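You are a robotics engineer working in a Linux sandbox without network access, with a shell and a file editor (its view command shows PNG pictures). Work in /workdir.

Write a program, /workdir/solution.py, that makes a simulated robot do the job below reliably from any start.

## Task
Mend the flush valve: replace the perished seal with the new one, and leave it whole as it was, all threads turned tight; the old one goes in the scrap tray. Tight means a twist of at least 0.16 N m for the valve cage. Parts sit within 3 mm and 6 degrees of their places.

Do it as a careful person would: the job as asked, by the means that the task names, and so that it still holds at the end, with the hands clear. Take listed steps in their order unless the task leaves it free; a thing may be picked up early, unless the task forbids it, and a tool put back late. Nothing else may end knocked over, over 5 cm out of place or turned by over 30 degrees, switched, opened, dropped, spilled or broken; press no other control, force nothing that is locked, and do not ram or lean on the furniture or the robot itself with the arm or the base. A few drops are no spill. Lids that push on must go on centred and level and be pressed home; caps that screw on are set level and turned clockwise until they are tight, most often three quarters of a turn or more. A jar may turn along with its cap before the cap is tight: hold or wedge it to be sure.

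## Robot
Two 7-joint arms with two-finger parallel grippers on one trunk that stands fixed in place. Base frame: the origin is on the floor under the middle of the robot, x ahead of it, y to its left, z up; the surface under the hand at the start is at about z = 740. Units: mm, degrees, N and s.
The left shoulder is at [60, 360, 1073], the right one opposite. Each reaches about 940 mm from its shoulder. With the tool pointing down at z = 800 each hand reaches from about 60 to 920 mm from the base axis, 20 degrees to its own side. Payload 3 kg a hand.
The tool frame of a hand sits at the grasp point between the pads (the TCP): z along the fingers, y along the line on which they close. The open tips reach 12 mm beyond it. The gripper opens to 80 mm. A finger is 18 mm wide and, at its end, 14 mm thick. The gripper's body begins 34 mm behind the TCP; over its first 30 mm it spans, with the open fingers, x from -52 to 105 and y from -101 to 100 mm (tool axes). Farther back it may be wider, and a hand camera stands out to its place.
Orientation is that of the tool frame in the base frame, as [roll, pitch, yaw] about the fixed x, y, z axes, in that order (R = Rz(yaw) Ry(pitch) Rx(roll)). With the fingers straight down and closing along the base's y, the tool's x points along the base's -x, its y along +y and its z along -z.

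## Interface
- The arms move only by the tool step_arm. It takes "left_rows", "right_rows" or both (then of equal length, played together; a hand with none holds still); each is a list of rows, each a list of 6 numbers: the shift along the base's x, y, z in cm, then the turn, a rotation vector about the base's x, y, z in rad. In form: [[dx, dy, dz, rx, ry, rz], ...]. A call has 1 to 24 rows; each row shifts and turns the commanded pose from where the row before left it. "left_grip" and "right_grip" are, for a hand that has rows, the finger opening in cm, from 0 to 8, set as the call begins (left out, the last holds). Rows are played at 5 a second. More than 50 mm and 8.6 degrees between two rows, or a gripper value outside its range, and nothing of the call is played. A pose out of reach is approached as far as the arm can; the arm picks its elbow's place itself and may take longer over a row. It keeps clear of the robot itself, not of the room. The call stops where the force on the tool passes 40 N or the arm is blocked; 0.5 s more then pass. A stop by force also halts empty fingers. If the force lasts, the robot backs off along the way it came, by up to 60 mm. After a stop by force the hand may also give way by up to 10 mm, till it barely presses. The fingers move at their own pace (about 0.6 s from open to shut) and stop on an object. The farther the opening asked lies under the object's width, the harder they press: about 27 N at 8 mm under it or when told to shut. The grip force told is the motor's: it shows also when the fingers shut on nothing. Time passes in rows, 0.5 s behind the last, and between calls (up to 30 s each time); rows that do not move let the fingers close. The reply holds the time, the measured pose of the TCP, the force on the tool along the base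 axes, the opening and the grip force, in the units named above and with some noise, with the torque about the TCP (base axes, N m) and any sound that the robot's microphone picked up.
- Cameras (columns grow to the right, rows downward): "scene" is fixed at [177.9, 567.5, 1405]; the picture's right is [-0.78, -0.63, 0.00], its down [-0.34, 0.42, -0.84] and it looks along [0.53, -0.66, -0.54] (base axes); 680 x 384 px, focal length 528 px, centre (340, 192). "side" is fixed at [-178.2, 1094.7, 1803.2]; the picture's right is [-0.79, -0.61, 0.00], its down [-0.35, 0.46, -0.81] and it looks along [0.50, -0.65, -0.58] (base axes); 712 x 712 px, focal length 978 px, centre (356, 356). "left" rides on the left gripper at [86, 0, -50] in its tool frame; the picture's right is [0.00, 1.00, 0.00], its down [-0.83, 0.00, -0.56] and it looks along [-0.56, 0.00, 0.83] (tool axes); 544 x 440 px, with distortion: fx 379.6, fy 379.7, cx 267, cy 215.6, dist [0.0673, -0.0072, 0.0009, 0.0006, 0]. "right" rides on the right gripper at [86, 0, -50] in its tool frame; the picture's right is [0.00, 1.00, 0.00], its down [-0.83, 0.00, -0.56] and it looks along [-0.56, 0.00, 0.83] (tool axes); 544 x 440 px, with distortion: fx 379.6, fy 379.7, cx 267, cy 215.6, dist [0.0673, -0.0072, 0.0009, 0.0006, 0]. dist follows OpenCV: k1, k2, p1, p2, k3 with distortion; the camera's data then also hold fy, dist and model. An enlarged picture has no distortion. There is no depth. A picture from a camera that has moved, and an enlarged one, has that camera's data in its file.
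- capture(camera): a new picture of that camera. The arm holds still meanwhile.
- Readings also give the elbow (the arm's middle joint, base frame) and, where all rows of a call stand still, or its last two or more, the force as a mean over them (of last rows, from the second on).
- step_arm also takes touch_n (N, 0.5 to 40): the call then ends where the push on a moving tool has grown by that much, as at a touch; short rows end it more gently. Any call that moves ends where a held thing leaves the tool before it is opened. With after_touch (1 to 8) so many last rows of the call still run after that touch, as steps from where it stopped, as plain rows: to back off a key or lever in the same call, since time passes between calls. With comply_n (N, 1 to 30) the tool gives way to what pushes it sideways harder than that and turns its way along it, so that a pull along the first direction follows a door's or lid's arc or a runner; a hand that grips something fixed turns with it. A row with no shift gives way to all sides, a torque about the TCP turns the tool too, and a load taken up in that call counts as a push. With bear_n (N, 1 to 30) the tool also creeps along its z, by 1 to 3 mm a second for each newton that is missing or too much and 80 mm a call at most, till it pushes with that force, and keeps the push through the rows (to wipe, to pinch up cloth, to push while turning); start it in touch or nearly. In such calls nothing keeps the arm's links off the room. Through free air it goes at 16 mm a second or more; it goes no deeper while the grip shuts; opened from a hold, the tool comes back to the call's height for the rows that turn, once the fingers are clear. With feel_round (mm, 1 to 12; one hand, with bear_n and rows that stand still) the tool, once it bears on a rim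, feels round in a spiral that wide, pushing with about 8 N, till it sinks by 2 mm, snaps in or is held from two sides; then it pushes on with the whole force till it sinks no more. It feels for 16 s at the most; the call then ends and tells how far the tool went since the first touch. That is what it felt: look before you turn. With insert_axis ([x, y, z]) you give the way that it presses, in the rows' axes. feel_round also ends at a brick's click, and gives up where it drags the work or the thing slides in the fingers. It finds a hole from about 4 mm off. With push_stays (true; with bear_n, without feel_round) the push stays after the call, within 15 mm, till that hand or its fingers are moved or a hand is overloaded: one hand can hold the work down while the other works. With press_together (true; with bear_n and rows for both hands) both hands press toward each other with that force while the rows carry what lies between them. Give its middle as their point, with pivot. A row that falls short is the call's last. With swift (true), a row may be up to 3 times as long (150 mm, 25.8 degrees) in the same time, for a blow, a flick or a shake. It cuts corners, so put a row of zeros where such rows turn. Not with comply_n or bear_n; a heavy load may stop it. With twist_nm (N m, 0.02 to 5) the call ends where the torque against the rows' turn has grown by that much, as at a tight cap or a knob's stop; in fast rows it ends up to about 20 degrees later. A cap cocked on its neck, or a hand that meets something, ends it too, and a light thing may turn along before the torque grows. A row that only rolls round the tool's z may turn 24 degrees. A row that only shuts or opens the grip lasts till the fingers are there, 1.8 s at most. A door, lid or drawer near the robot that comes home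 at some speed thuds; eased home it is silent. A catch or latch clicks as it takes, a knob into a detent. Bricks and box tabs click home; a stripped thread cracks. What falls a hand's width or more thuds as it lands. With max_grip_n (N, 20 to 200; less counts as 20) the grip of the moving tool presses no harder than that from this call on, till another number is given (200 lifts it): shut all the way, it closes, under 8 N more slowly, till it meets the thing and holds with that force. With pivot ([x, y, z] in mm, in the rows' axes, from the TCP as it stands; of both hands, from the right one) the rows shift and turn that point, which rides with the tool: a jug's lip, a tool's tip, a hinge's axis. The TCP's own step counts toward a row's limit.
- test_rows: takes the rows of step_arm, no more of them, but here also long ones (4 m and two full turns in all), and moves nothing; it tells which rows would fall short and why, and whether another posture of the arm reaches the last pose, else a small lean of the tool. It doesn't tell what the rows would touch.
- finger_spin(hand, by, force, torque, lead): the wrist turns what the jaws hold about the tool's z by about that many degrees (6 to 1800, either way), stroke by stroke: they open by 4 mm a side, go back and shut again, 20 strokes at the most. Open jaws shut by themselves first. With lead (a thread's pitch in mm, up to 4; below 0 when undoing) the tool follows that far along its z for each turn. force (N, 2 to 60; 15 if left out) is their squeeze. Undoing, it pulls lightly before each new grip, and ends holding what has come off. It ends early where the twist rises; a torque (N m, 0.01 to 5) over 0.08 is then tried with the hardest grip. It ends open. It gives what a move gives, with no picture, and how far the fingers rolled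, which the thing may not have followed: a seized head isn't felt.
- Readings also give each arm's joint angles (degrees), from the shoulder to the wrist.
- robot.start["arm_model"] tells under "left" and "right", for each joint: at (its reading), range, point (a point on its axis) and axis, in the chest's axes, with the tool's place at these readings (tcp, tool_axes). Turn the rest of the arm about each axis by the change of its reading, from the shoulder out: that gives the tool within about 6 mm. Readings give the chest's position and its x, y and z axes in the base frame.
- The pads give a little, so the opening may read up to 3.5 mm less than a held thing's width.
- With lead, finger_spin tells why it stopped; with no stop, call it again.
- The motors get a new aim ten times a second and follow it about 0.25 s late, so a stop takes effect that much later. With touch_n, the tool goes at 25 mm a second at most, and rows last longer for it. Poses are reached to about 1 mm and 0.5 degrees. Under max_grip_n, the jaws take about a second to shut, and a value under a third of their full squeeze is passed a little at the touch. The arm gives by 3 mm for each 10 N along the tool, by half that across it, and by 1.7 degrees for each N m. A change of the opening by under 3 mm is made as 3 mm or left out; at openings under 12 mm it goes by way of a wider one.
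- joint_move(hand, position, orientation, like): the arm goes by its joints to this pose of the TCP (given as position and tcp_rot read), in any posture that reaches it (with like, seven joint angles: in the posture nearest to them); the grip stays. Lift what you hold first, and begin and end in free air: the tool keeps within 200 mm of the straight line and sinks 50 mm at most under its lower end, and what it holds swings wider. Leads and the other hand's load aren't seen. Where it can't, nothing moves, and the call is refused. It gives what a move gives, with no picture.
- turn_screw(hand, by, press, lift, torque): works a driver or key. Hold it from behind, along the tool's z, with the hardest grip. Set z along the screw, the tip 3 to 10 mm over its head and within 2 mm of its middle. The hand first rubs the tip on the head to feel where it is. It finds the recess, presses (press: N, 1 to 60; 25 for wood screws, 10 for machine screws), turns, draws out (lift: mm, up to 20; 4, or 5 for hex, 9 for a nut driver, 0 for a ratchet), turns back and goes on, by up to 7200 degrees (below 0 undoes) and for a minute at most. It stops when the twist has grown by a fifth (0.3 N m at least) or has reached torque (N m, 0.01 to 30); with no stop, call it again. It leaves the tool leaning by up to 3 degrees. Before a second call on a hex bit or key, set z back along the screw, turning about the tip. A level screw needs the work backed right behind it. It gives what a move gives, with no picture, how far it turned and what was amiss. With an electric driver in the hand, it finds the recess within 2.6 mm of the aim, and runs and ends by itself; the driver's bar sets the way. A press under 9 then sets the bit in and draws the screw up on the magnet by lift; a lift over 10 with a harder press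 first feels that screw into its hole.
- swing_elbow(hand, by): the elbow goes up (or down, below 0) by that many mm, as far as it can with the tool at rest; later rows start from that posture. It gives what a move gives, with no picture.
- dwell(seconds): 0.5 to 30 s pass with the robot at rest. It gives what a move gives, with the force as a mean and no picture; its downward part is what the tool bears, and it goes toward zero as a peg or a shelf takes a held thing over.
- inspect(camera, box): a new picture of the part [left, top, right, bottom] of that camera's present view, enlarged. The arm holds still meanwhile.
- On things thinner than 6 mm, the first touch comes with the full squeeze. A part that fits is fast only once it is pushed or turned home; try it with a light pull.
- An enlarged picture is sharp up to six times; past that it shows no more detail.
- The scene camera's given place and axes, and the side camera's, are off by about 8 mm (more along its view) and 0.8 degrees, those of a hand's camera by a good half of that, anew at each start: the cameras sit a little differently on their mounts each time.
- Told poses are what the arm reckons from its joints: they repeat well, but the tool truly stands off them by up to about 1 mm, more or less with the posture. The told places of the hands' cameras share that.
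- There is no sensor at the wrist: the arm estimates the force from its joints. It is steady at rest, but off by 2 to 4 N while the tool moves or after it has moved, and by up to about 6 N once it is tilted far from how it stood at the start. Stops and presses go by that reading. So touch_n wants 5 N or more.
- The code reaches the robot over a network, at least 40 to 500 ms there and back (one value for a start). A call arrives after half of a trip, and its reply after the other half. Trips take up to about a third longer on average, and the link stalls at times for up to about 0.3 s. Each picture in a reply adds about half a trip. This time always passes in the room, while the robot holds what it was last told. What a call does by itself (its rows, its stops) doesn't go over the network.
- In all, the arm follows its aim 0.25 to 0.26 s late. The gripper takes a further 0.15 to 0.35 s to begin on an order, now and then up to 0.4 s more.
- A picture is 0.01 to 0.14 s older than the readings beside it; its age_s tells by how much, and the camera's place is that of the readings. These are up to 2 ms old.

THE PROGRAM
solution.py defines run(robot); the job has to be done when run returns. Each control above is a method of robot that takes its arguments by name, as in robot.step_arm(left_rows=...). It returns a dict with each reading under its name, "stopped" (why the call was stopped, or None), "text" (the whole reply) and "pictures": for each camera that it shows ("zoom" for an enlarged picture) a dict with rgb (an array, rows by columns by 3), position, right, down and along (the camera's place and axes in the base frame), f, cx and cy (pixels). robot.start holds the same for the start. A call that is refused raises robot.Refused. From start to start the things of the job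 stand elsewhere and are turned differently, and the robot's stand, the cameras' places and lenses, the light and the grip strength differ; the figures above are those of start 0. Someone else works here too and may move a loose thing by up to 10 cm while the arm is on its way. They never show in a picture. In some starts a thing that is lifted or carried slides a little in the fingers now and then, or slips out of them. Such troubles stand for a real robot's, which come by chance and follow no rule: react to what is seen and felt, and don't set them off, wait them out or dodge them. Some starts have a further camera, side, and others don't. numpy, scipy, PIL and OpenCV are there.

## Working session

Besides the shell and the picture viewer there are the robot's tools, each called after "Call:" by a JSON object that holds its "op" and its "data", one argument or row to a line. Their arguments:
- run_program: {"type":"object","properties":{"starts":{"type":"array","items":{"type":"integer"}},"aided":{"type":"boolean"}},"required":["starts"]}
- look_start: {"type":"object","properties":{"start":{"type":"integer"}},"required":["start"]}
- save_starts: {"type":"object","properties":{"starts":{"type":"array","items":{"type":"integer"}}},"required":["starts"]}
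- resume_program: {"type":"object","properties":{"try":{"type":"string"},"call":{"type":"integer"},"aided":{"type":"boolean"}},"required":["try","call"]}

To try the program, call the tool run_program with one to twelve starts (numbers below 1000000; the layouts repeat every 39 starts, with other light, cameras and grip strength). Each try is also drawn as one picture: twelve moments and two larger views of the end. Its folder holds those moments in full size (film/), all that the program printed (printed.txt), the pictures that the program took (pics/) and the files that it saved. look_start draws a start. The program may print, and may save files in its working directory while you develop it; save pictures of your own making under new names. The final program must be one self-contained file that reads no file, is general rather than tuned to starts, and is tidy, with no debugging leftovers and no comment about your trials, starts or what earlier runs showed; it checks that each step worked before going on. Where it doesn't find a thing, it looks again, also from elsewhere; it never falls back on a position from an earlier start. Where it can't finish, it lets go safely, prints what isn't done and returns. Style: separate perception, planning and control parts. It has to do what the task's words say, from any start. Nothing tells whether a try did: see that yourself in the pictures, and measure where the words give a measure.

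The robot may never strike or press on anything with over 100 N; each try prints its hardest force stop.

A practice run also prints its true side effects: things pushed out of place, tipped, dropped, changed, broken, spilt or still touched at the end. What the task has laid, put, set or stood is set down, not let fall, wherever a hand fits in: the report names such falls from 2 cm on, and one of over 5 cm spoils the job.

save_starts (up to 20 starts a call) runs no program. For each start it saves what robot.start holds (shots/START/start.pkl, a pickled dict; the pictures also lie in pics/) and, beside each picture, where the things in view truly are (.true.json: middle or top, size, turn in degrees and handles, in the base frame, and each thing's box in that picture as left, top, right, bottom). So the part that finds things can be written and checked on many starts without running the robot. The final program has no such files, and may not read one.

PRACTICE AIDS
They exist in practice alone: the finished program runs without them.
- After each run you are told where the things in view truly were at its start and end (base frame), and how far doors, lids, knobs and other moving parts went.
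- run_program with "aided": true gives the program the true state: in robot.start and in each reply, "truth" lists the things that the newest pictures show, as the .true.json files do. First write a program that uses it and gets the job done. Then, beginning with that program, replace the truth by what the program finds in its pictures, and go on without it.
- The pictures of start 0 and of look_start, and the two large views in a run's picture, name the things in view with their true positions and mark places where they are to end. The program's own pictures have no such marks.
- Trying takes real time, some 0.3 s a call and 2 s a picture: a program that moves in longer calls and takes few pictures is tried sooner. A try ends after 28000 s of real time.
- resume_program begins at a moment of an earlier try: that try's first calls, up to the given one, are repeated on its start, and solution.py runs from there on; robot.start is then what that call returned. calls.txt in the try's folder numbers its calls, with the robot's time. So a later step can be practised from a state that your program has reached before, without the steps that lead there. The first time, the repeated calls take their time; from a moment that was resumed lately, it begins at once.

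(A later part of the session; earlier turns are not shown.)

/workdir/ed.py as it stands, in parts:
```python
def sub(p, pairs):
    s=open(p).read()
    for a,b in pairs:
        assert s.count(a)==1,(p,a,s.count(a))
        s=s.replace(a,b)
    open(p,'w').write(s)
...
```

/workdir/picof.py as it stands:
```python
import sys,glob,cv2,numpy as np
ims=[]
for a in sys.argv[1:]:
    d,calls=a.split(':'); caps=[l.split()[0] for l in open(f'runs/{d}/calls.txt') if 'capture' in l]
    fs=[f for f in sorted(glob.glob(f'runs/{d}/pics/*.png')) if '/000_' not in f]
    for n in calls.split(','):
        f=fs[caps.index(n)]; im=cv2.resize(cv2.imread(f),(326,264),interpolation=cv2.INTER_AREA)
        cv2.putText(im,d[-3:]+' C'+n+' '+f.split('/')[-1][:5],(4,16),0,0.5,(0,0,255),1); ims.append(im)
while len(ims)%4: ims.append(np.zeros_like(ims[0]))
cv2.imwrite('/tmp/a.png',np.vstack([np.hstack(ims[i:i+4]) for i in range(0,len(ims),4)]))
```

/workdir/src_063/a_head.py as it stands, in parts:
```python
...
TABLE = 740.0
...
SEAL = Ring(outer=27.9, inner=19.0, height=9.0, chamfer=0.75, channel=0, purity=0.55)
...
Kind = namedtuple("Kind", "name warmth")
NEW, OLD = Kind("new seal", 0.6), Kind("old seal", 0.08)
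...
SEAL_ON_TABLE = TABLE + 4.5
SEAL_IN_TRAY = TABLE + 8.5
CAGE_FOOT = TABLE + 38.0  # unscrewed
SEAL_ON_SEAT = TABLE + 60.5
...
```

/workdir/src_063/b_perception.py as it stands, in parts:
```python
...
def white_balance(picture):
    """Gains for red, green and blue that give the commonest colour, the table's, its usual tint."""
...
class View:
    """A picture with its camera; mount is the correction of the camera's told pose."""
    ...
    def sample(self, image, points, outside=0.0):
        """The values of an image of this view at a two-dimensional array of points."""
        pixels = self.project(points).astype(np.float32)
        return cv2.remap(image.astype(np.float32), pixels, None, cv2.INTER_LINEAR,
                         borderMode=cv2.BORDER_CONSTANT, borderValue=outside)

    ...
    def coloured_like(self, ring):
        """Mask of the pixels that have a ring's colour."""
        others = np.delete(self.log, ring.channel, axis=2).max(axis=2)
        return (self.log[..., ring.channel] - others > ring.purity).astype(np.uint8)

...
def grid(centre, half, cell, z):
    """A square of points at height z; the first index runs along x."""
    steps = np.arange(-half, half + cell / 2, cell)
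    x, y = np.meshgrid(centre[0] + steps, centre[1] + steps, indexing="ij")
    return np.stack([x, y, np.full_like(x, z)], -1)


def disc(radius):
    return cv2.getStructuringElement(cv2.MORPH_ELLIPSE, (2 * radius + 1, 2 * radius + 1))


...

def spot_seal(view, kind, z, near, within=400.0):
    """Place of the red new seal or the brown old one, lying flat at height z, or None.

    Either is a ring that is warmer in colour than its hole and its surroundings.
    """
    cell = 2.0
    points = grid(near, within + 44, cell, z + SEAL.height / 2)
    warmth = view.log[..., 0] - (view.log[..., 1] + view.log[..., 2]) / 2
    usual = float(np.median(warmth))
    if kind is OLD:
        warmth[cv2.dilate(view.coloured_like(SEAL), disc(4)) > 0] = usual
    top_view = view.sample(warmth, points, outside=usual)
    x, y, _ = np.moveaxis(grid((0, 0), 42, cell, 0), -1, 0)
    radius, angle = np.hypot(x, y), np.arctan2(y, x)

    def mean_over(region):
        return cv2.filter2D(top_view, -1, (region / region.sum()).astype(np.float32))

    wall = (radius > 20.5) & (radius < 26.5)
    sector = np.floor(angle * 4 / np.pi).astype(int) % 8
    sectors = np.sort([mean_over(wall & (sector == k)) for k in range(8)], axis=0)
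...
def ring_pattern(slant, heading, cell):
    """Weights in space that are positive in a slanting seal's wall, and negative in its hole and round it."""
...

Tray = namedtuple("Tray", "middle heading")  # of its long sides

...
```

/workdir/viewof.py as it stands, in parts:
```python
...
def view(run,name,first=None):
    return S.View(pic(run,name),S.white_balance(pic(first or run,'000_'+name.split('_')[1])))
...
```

View /workdir/runs/063_start757/film.png

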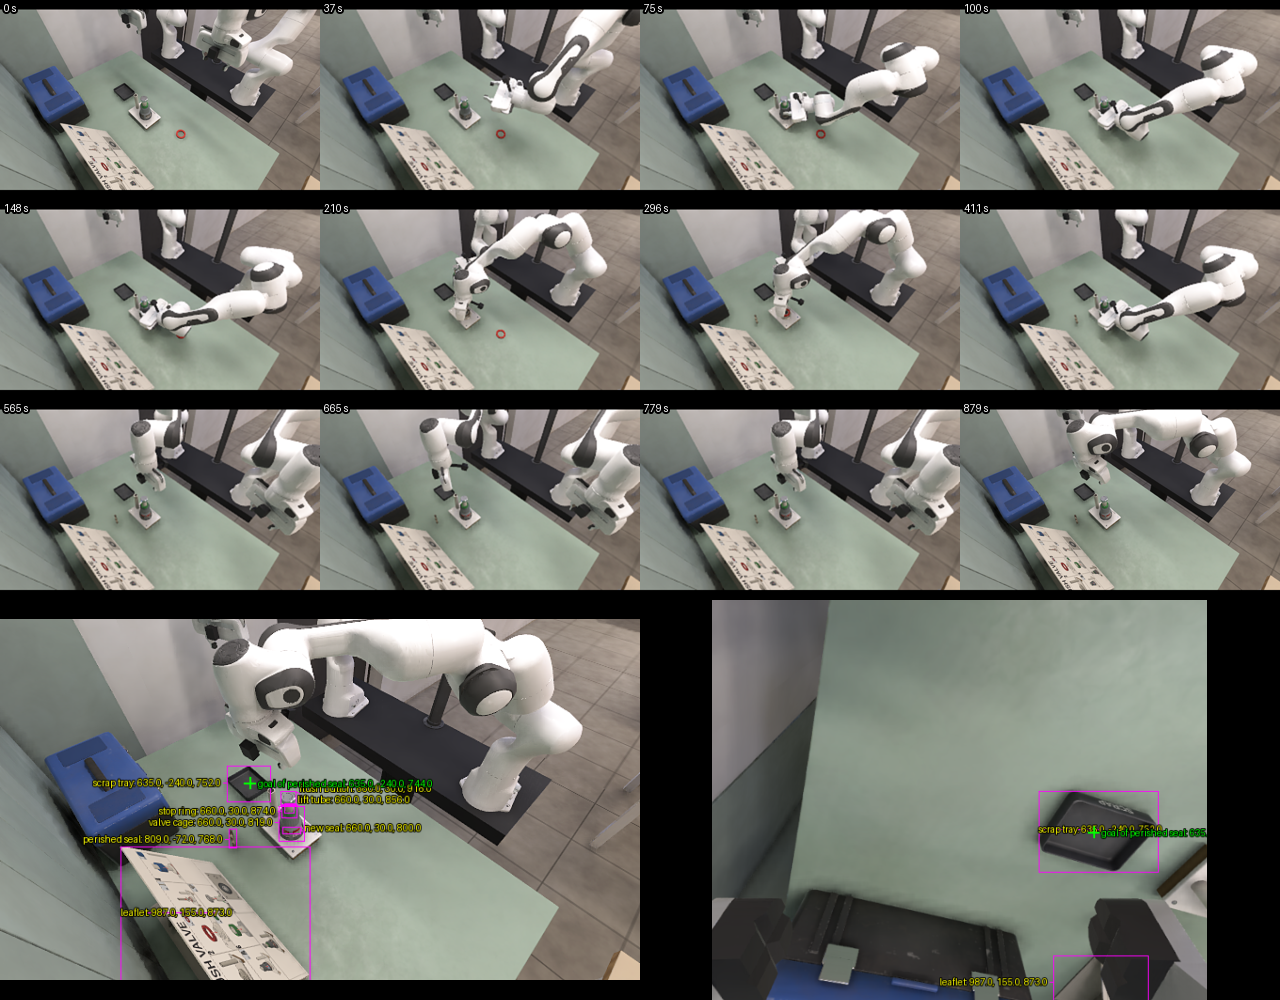

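```bash
cd /workdir && ls runs/063_start757/pics | sed -n 1,12p; python3 picof.py 063_start757:110,121,124,127,131,134,138,141,144,222,225,228,231,234,237,240,243,247,251,254; cat runs/063_start757/pics/020_*.json | head -c 900; echo; cat build.sh; cat src/z_debug.py; cat exp/lean.py | head -60
```

```text
000_left.json
000_left.png
000_right.json
000_right.png
000_scene.json
000_scene.png
000_side.json
000_side.png
005_left.json
005_left.png
009_left.json
009_left.png

#!/bin/bash
# build.sh [dev [extra.py]]
cd /workdir; cat src/a_head.py src/b_perception.py src/c_planning.py src/d_control.py src/e_job.py > /tmp/m.py
cp /tmp/m.py solution.py
if [ "$1" = dev ]; then cat src/z_debug.py $2 >> solution.py; fi
python3 -m py_compile solution.py && wc -l solution.py


# ---- development only
_run = run
def run(robot):
    import functools, traceback, time, json
    np.set_printoptions(precision=2, suppress=True, linewidth=250)
    log = open('log.txt', 'w', buffering=1); state = {'n': 0, 't': 0}
    def short(x):
        if isinstance(x, Pose): return f"P{x.position}"
        if isinstance(x, Grip):
            y = x.pose.rotation.apply([0, 1, 0]); return f"G{x.pose.position}h{np.degrees(np.arctan2(-y[0], y[1])):.0f}t{x.tilt}"
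        if isinstance(x, Fit): return f"F{x.centre}lean{np.degrees(np.arccos(min(1,x.normal[2]))):.1f}e{x.error:.2f}"
        if isinstance(x, (list, tuple)): return '(' + ','.join(short(e) for e in x) + ')'
        if isinstance(x, float): return f"{x:.2f}"
        if isinstance(x, (View, Outline, Landmark, Terrain, Reach, Arm)): return ''
        return str(x)
    def wrap(owner, name, enter=False):
        f = owner[name] if isinstance(owner, dict) else getattr(owner, name)
        @functools.wraps(f)
        def g(*a, **k):
            if enter: print(f"== {name} (call {state['n']}, t={state['t']})", file=log)
            r = f(*a, **k)
            if name == 'calibrate': r2 = f"{a[0][:3]}{np.degrees(a[0][3:])}" + ''.join(f" {m.centre}x{len(m.outlines)}" for m in a[1])
            else: r2 = short(r)
            if not enter or r is not None: print(f"   -> {name}: {r2}", file=log)
            return r
        if isinstance(owner, dict): owner[name] = g
        else: setattr(owner, name, g)
    for n in ('fit_ring', 'calibrate', 'spot_seal', 'spot_tray', 'spot_on_valve', 'plan_grip', 'plan_slide', 'plan_rest', 'plan_park', 'rank_stop_rings', 'locate_stop_ring'): wrap(globals(), n)
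    for n in DEBUG_STEPS:
        if hasattr(Job, n): wrap(Job, n, True)
    for n in ('stack_slide', 'held_offset', 'is_seated', 'put_down', 'find_on_valve'):
        if hasattr(Job, n): wrap(Job, n)
    for n in ('comes_up', 'twist_held'): wrap(Wrench, n)
    call = Link.call
    def logged(self, name, **a):
        r = call(self, name, **a); state['n'] += 1; R = self.readings; state['t'] = R['time']
        h = a.get('hand') or a.get('camera') or ('left' if 'left_rows' in a else 'right')
        if h not in ('left', 'right'): h = 'left'
        if name == 'dwell': return r
        M = Rotation.from_euler('xyz', R[h + '_tcp_rot'], degrees=True).as_matrix()
        extra = [l for l in r['text'].split('\n') if not l.startswith(('left', 'right', 'chest', 'time', 'stops so far', 'picture', 'truth'))]
        t = r.get('truth') or []
        if isinstance(t, dict): t = t.get('things', [])
        tr = {x['name']: f"{x['name'].split()[0][:3]}{x['name'].split()[-1][:4]}{x['centre']}y{x.get('yaw')}t{x.get('tilt')}".replace('.0', '').replace(' ', '') for x in t if 'centre' in x}
        ch = [v for k, v in tr.items() if state.get(k) != v]; state.update(tr)
        g = a.get(h + '_grip')
        print(f"[{state['n']}] {R['time']} {name[:4]} {h[0]} n{len(a.get(h+'_rows',[]))}{'' if g is None else ' g%.1f'%(g*10)} p={R[h+'_position']} h={np.degrees(np.arctan2(-M[0,1],M[1,1])):.1f} tl={np.degrees(np.arccos(np.clip(-M[2,2],-1,1))):.1f} F={R[h+'_force']} Mz={R[h+'_moment'][2]} w={R[h+'_width']}/{R[h+'_grasp_force']}".replace(', ', ',')
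              + (' q=' + str([round(x) for x in R[h + '_joint angles']]).replace(' ', '') if name != 'capture' else '') + ' ' + ' | '.join(extra)[:110 if name != 'capture' else 0] + ' ' + ' '.join(ch), file=log)
        return r
    Link.call = logged
    try: (globals().get('dev_run') or _run)(robot)
    except Exception: traceback.print_exc(file=log); print(traceback.format_exc()[-600:])
DEBUG_STEPS = ('survey', 'measure_valve', 'search', 'unscrew_cage', 'lift_stack', 'remove_old_seal', 'lay_aside', 'lift_off_valve', 'pick_seal', 'stand_astride', 'fetch_new_seal', 'lower_on_seat', 'return_stack', 'tighten_cage', 'scrap_old_seal', 'pass_seal', 'find_tray', 'slide_out', 'lift_off_rim')


ARM_MODEL = {'left': {'at': [6.42, -20.68, 6.52, 123.76, 2.27, 76.81, 11.89], 'range': [[-164.0, 164.0], [-99.0, 99.0], [-164.0, 164.0], [6.0, 174.0], [-164.0, 164.0], [-33.0, 179.0], [-209.0, 119.0]], 'point': [[60.0, 360.0, 0.0], [60.0, 360.0, 0.0], [-50.9, 372.5, 295.6], [24.3, 354.6, 324.6], [407.7, 269.7, 317.2], [407.7, 269.7, 317.2], [493.8, 251.6, 210.2]], 'axis': [[0.0, 0.0, -1.0], [0.1117, 0.9937, 0.0], [0.3509, -0.0395, -0.9356], [0.2166, 0.9754, 0.0401], [-0.9524, 0.2021, 0.2282], [0.208, 0.9781, 0.0016], [-0.0002, -0.0016, 1.0]], 'slides': [False, False, False, False, False, False, False], 'tcp': [493.8, 251.8, 110.2], 'tool_axes': [[-1.0, 0.002, -0.0002], [0.002, 1.0, 0.0016], [0.0002, 0.0016, -1.0]]}, 'right': {'at': [8.55, -10.44, 5.68, 118.62, 1.06, 71.84, 13.91], 'range': [[-164.0, 164.0], [-99.0, 99.0], [-164.0, 164.0], [6.0, 174.0], [-164.0, 164.0], [-33.0, 179.0], [-209.0, 119.0]], 'point': [[60.0, -360.0, 0.0], [60.0, -360.0, 0.0], [3.4, -368.5, 310.8], [82.0, -348.4, 325.6], [460.9, -253.8, 283.8], [460.9, -253.8, 283.8], [546.2, -232.8, 176.7]], 'axis': [[0.0, 0.0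, 1.0], [-0.1487, 0.9889, 0.0], [-0.1791, -0.0269, 0.9835], [-0.2442, 0.9696, -0.0179], [0.9224, 0.2266, -0.3129], [-0.2387, 0.9711, -0.0004], [-0.0011, -0.0007, -1.0]], 'slides': [False, False, False, False, False, False, False], 'tcp': [546.1, -232.9, 76.7], 'tool_axes': [[-1.0, 0.0018, 0.0011], [0.0018, 1.0, -0.0007], [-0.0011, -0.0007, -1.0]]}}


class Resumed:
    def __init__(self, robot):
        self._r = robot; pics = {}; st = dict(robot.start)
        for c in ('scene', 'left', 'right'):
            r = robot.capture(camera=c); pics.update(r['pictures']); st.update(r)
        st.setdefault('chest position', [0, 0, 1073.1])
        self.start = {**st, 'arm_model': ARM_MODEL, 'pictures': pics}
    def __getattr__(self, n): return getattr(self._r, n)


def dev_run(robot):
    job = Job(Resumed(robot)); arm = job.left
    job.stop_ring = Landmark(STOP_RING, [609.96, -20.13, 874.26]); job.terrain = Terrain(job.valve)
    arm.mount[:] = [-0.62, 3.23, 2.73, *np.radians([-0.01, -0.11, -0.1])]
    job.parked = (job.right.pose.position, -15.0)
    arm.rise_to(OVERHEAD); arm.move(arm.reach.gaze(job.valve + [-40, 70, 0], -10, OVERHEAD + 80, -15)); arm.link.call("dwell", seconds=0.5)
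    arm.gains = white_balance(arm.link.call("capture", camera="left")["pictures"]["left"])
    job.terrain.add(arm.look()); job.terrain.add(job.look_at(arm, job.valve, arm.reach.bearing(job.valve) - 35))
    job.search(arm, NEW, np.array([740, -88, 744.5]))
    first = [True]; lift = job.lift_off_valve
    job.lift_off_valve = lambda k, p: (first.pop() and False) if first else lift(k, p)
    job.seat_grip = (lambda f: lambda t: f(t) or Grip(None, 0))(job.seat_grip)
    job.remove_old_seal()
    print(job.lying)cat: 'runs/063_start757/pics/020_*.json': No such file or directory
```

View /tmp/a.png

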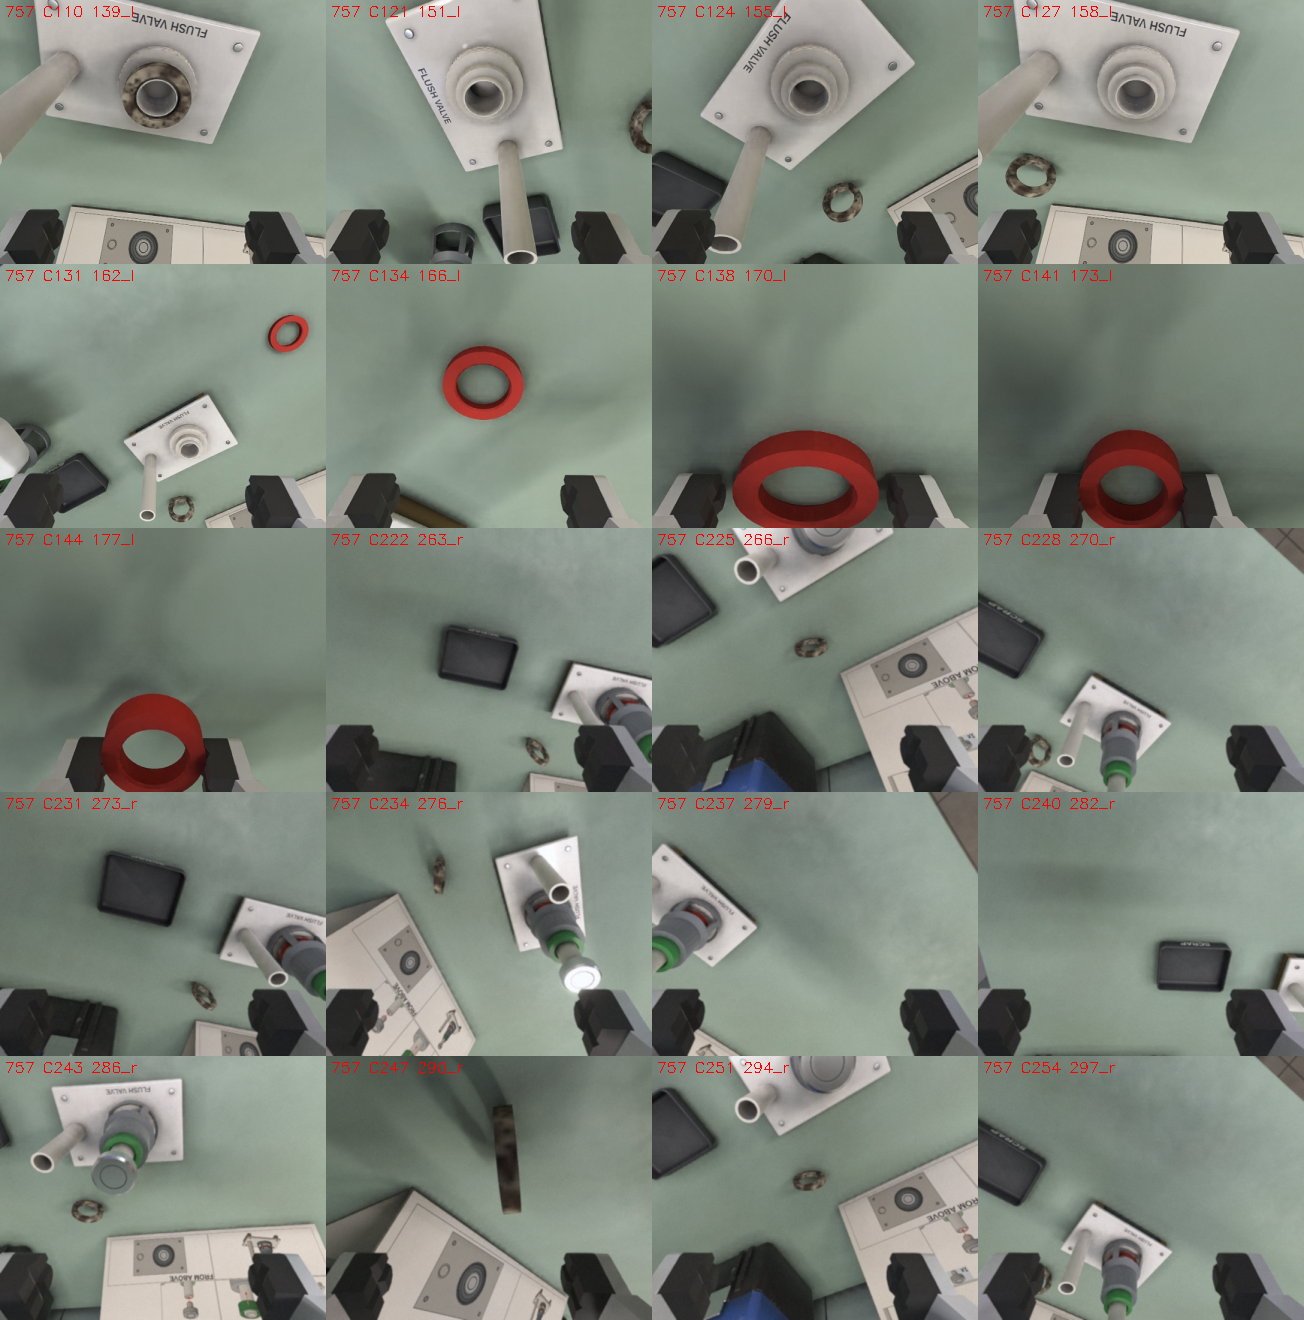

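```bash
cd /workdir && cat ed.py && cat runs/063_start757/pics/266_right.json && cat > ed_stand.py <<'EOF'
from ed import *
sub(B, [
('''def spot_seal(view, kind, z, near, within=400.0):
    """Place of the red new seal or the brown old one, lying flat at height z, or None.

    Either is a ring that is warmer in colour than its hole and its surroundings.
    """
    cell = 2.0
    points = grid(near, within + 44, cell, z + SEAL.height / 2)
    warmth = view.log[..., 0] - (view.log[..., 1] + view.log[..., 2]) / 2
    usual = float(np.median(warmth))
    if kind is OLD:
        warmth[cv2.dilate(view.coloured_like(SEAL), disc(4)) > 0] = usual
    top_view = view.sample(warmth, points, outside=usual)
''', '''def warmth_for(view, kind):
    """How much warmer in colour than usual each pixel is; the red seal is left out where the brown one is sought."""
    warmth = view.log[..., 0] - (view.log[..., 1] + view.log[..., 2]) / 2
    warmth -= np.median(warmth)
    if kind is OLD:
        warmth[cv2.dilate(view.coloured_like(SEAL), disc(4)) > 0] = 0
    return warmth


def spot_seal(view, kind, z, near, within=400.0):
    """Place of the red new seal or the brown old one, lying flat at height z, or None.

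    Either is a ring that is warmer in colour than its hole and its surroundings.
    """
    cell = 2.0
    points = grid(near, within + 44, cell, z + SEAL.height / 2)
    top_view = view.sample(warmth_for(view, kind), points)
'''),
('''Tray = namedtuple("Tray", "middle heading")''', '''def spot_standing_seal(views, kind, near, within):
    """Middle of a seal that stands on its edge on the table and the heading of its axis, or None."""
    cell, headings = 3.0, range(0, 180, 15)
    layers = np.array([grid(near, within + 13 * cell, cell, SEAL_STANDING + cell * k) for k in range(-13, 14)])
    images = [warmth_for(view, kind) for view in views]
    warm = np.mean([[view.sample(image, layer) for layer in layers] for view, image in zip(views, images)], axis=0)
    match = np.array([signal.fftconvolve(warm, ring_pattern(90, h, cell), mode="valid")[0] for h in headings])
    turn, *place = np.unravel_index(np.argmax(match), match.shape)
    spot_standing_seal.score = match.max()
    return (layers[13, 13:, 13:][tuple(place)], headings[turn]) if match.max() > kind.warmth else None


Tray = namedtuple("Tray", "middle heading")'''),
])
sub(A, [('''CAGE_FOOT = TABLE + 38.0''', '''SEAL_STANDING = TABLE + SEAL.outer  # on its edge
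CAGE_FOOT = TABLE + 38.0''')])
EOF
python3 ed_stand.py && cat src/a_head.py src/b_perception.py src/c_planning.py > /tmp/p.py && cat > t_stand.py <<'EOF'
import sys, json, glob, time; sys.path.insert(0,'/tmp')
from p import *
import p as P
from PIL import Image
def load(f, gains=None):
    d = json.load(open(f[:-4]+'.json')); d['rgb'] = np.array(Image.open(f).convert('RGB'))
    return d
def views_of(run):
    g = {s: white_balance(load(f'runs/{run}/pics/000_{s}.png')) for s in ('left','right')}
    caps=[int(l.split()[0]) for l in open(f'runs/{run}/calls.txt') if 'capture' in l]
    fs=[f for f in sorted(glob.glob(f'runs/{run}/pics/*.png')) if '/000_' not in f]
    return {c: View(load(f), g['left' if 'left' in f else 'right']) for c, f in zip(caps, fs)}
if __name__ == '__main__':
    V = views_of('063_start757'); true = np.array([809,-72,768.])
    np.set_printoptions(precision=0, suppress=True)
    for c in [121,124,127,131,222,225,228,231,234,237,240,243,247,251]:
        t=time.time(); K = Kind('x', -1); P.OLD = K
        r = spot_standing_seal([V[c]], K, np.array([660,-100,0.]), 300); P.OLD = OLD
        print(c, r, round(spot_standing_seal.score,3), 'flat', spot_seal(V[c], OLD, SEAL_ON_TABLE, np.array([660,-100,0.])), round(time.time()-t,2))
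    for cs in [(225,234,243),(225,231,247),(121,124,127),(222,228,231)]:
        r = spot_standing_seal([V[c] for c in cs], OLD, true+[20,-20,0], 60)
        print(cs, r, round(spot_standing_seal.score,3))
EOF
OMP_NUM_THREADS=1 python3 t_stand.py
```

```text
def sub(p, pairs):
    s=open(p).read()
    for a,b in pairs:
        assert s.count(a)==1,(p,a,s.count(a))
        s=s.replace(a,b)
    open(p,'w').write(s)
def between(p,a,b):
    s=open(p).read(); i=s.index(a); return s[i:s.index(b,i)]
A,B,C,D,J=['src/'+n+'.py' for n in ('a_head','b_perception','c_planning','d_control','e_job')]
{"position": [651.1, 19.8, 1119.5], "right": [0.506, 0.8626, -0.0016], "down": [0.7533, -0.441, 0.4879], "along": [0.4202, -0.248, -0.8729], "f": 379.6, "cx": 267.0, "cy": 215.6, "fy": 379.7, "dist": [0.0673, -0.0072, 0.0009, 0.0006, 0], "model": "radial", "age_s": 0.039}121 (array([807., -70., 768.]), 150) 0.085 flat None 1.77
124 (array([807., -73., 768.]), 150) 0.191 flat [ 835. -100.  744.] 2.53
127 (array([807., -76., 768.]), 165) 0.191 flat [829. -84. 744.] 2.25
131 (array([804., -73., 768.]), 150) 0.176 flat [826. -84. 744.] 2.31
222 (array([807., -76., 768.]), 165) 0.12 flat None 2.28
225 (array([801., -73., 768.]), 150) 0.123 flat None 2.25
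228 (array([810., -82., 768.]), 165) 0.132 flat None 2.28
231 (array([807., -76., 768.]), 165) 0.117 flat None 2.28
234 (array([813., -82., 768.]), 165) 0.048 flat None 2.22
237 (array([786.,   5., 768.]), 15) 0.077 flat None 2.32
240 (array([618., -67., 768.]), 90) 0.091 flat None 2.24
243 (array([801., -79., 768.]), 150) 0.16 flat [816. -87. 744.] 2.25
247 (array([810., -79., 768.]), 165) 0.06 flat None 2.27
251 (array([801., -73., 768.]), 150) 0.127 flat None 2.3
(225, 234, 243) (array([802., -74., 768.]), 150) 0.088
(225, 231, 247) None 0.067
(121, 124, 127) (array([805., -74., 768.]), 165) 0.151
(222, 228, 231) (array([808., -77., 768.]), 165) 0.11
```

```bash
cd /workdir && python3 - <<'EOF'
from ed import *
sub(B, [('''    images = [warmth_for(view, kind) for view in views]
''','''    images = [np.clip(warmth_for(view, kind) / kind.warmth - 0.5, 0, 1) for view in views]
'''),('match.max() > kind.warmth else None','match.max() > THR else None')])
EOF
cat src/a_head.py src/b_perception.py src/c_planning.py > /tmp/p.py; echo "THR=-1" >> /tmp/p.py
sed -i 's/K = Kind(.x., -1); P.OLD = K/K = OLD/' t_stand.py; OMP_NUM_THREADS=1 python3 t_stand.py; nproc
```

```text
121 (array([804., -73., 768.]), 165) 0.424 flat None 1.7
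124 (array([804., -73., 768.]), 150) 0.925 flat [ 835. -100.  744.] 1.66
127 (array([807., -76., 768.]), 165) 0.915 flat [829. -84. 744.] 1.55
131 (array([804., -73., 768.]), 150) 0.926 flat [826. -84. 744.] 1.58
222 (array([807., -76., 768.]), 165) 0.703 flat None 1.58
225 (array([801., -73., 768.]), 150) 0.626 flat None 1.59
228 (array([810., -82., 768.]), 165) 0.747 flat None 1.54
231 (array([807., -76., 768.]), 165) 0.66 flat None 1.25
234 (array([813., -82., 768.]), 165) 0.302 flat None 1.06
237 (array([900., 200., 768.]), 30) 0.254 flat None 1.08
240 (array([618., -67., 768.]), 75) 0.323 flat None 1.19
243 (array([801., -76., 768.]), 150) 0.808 flat [816. -87. 744.] 1.53
247 (array([810., -79., 768.]), 165) 0.231 flat None 1.56
251 (array([801., -73., 768.]), 150) 0.656 flat None 1.57
(225, 234, 243) (array([802., -74., 768.]), 150) 0.441
(225, 231, 247) (array([805., -74., 768.]), 165) 0.362
(121, 124, 127) (array([805., -74., 768.]), 165) 0.736
(222, 228, 231) (array([808., -77., 768.]), 165) 0.625
2
```

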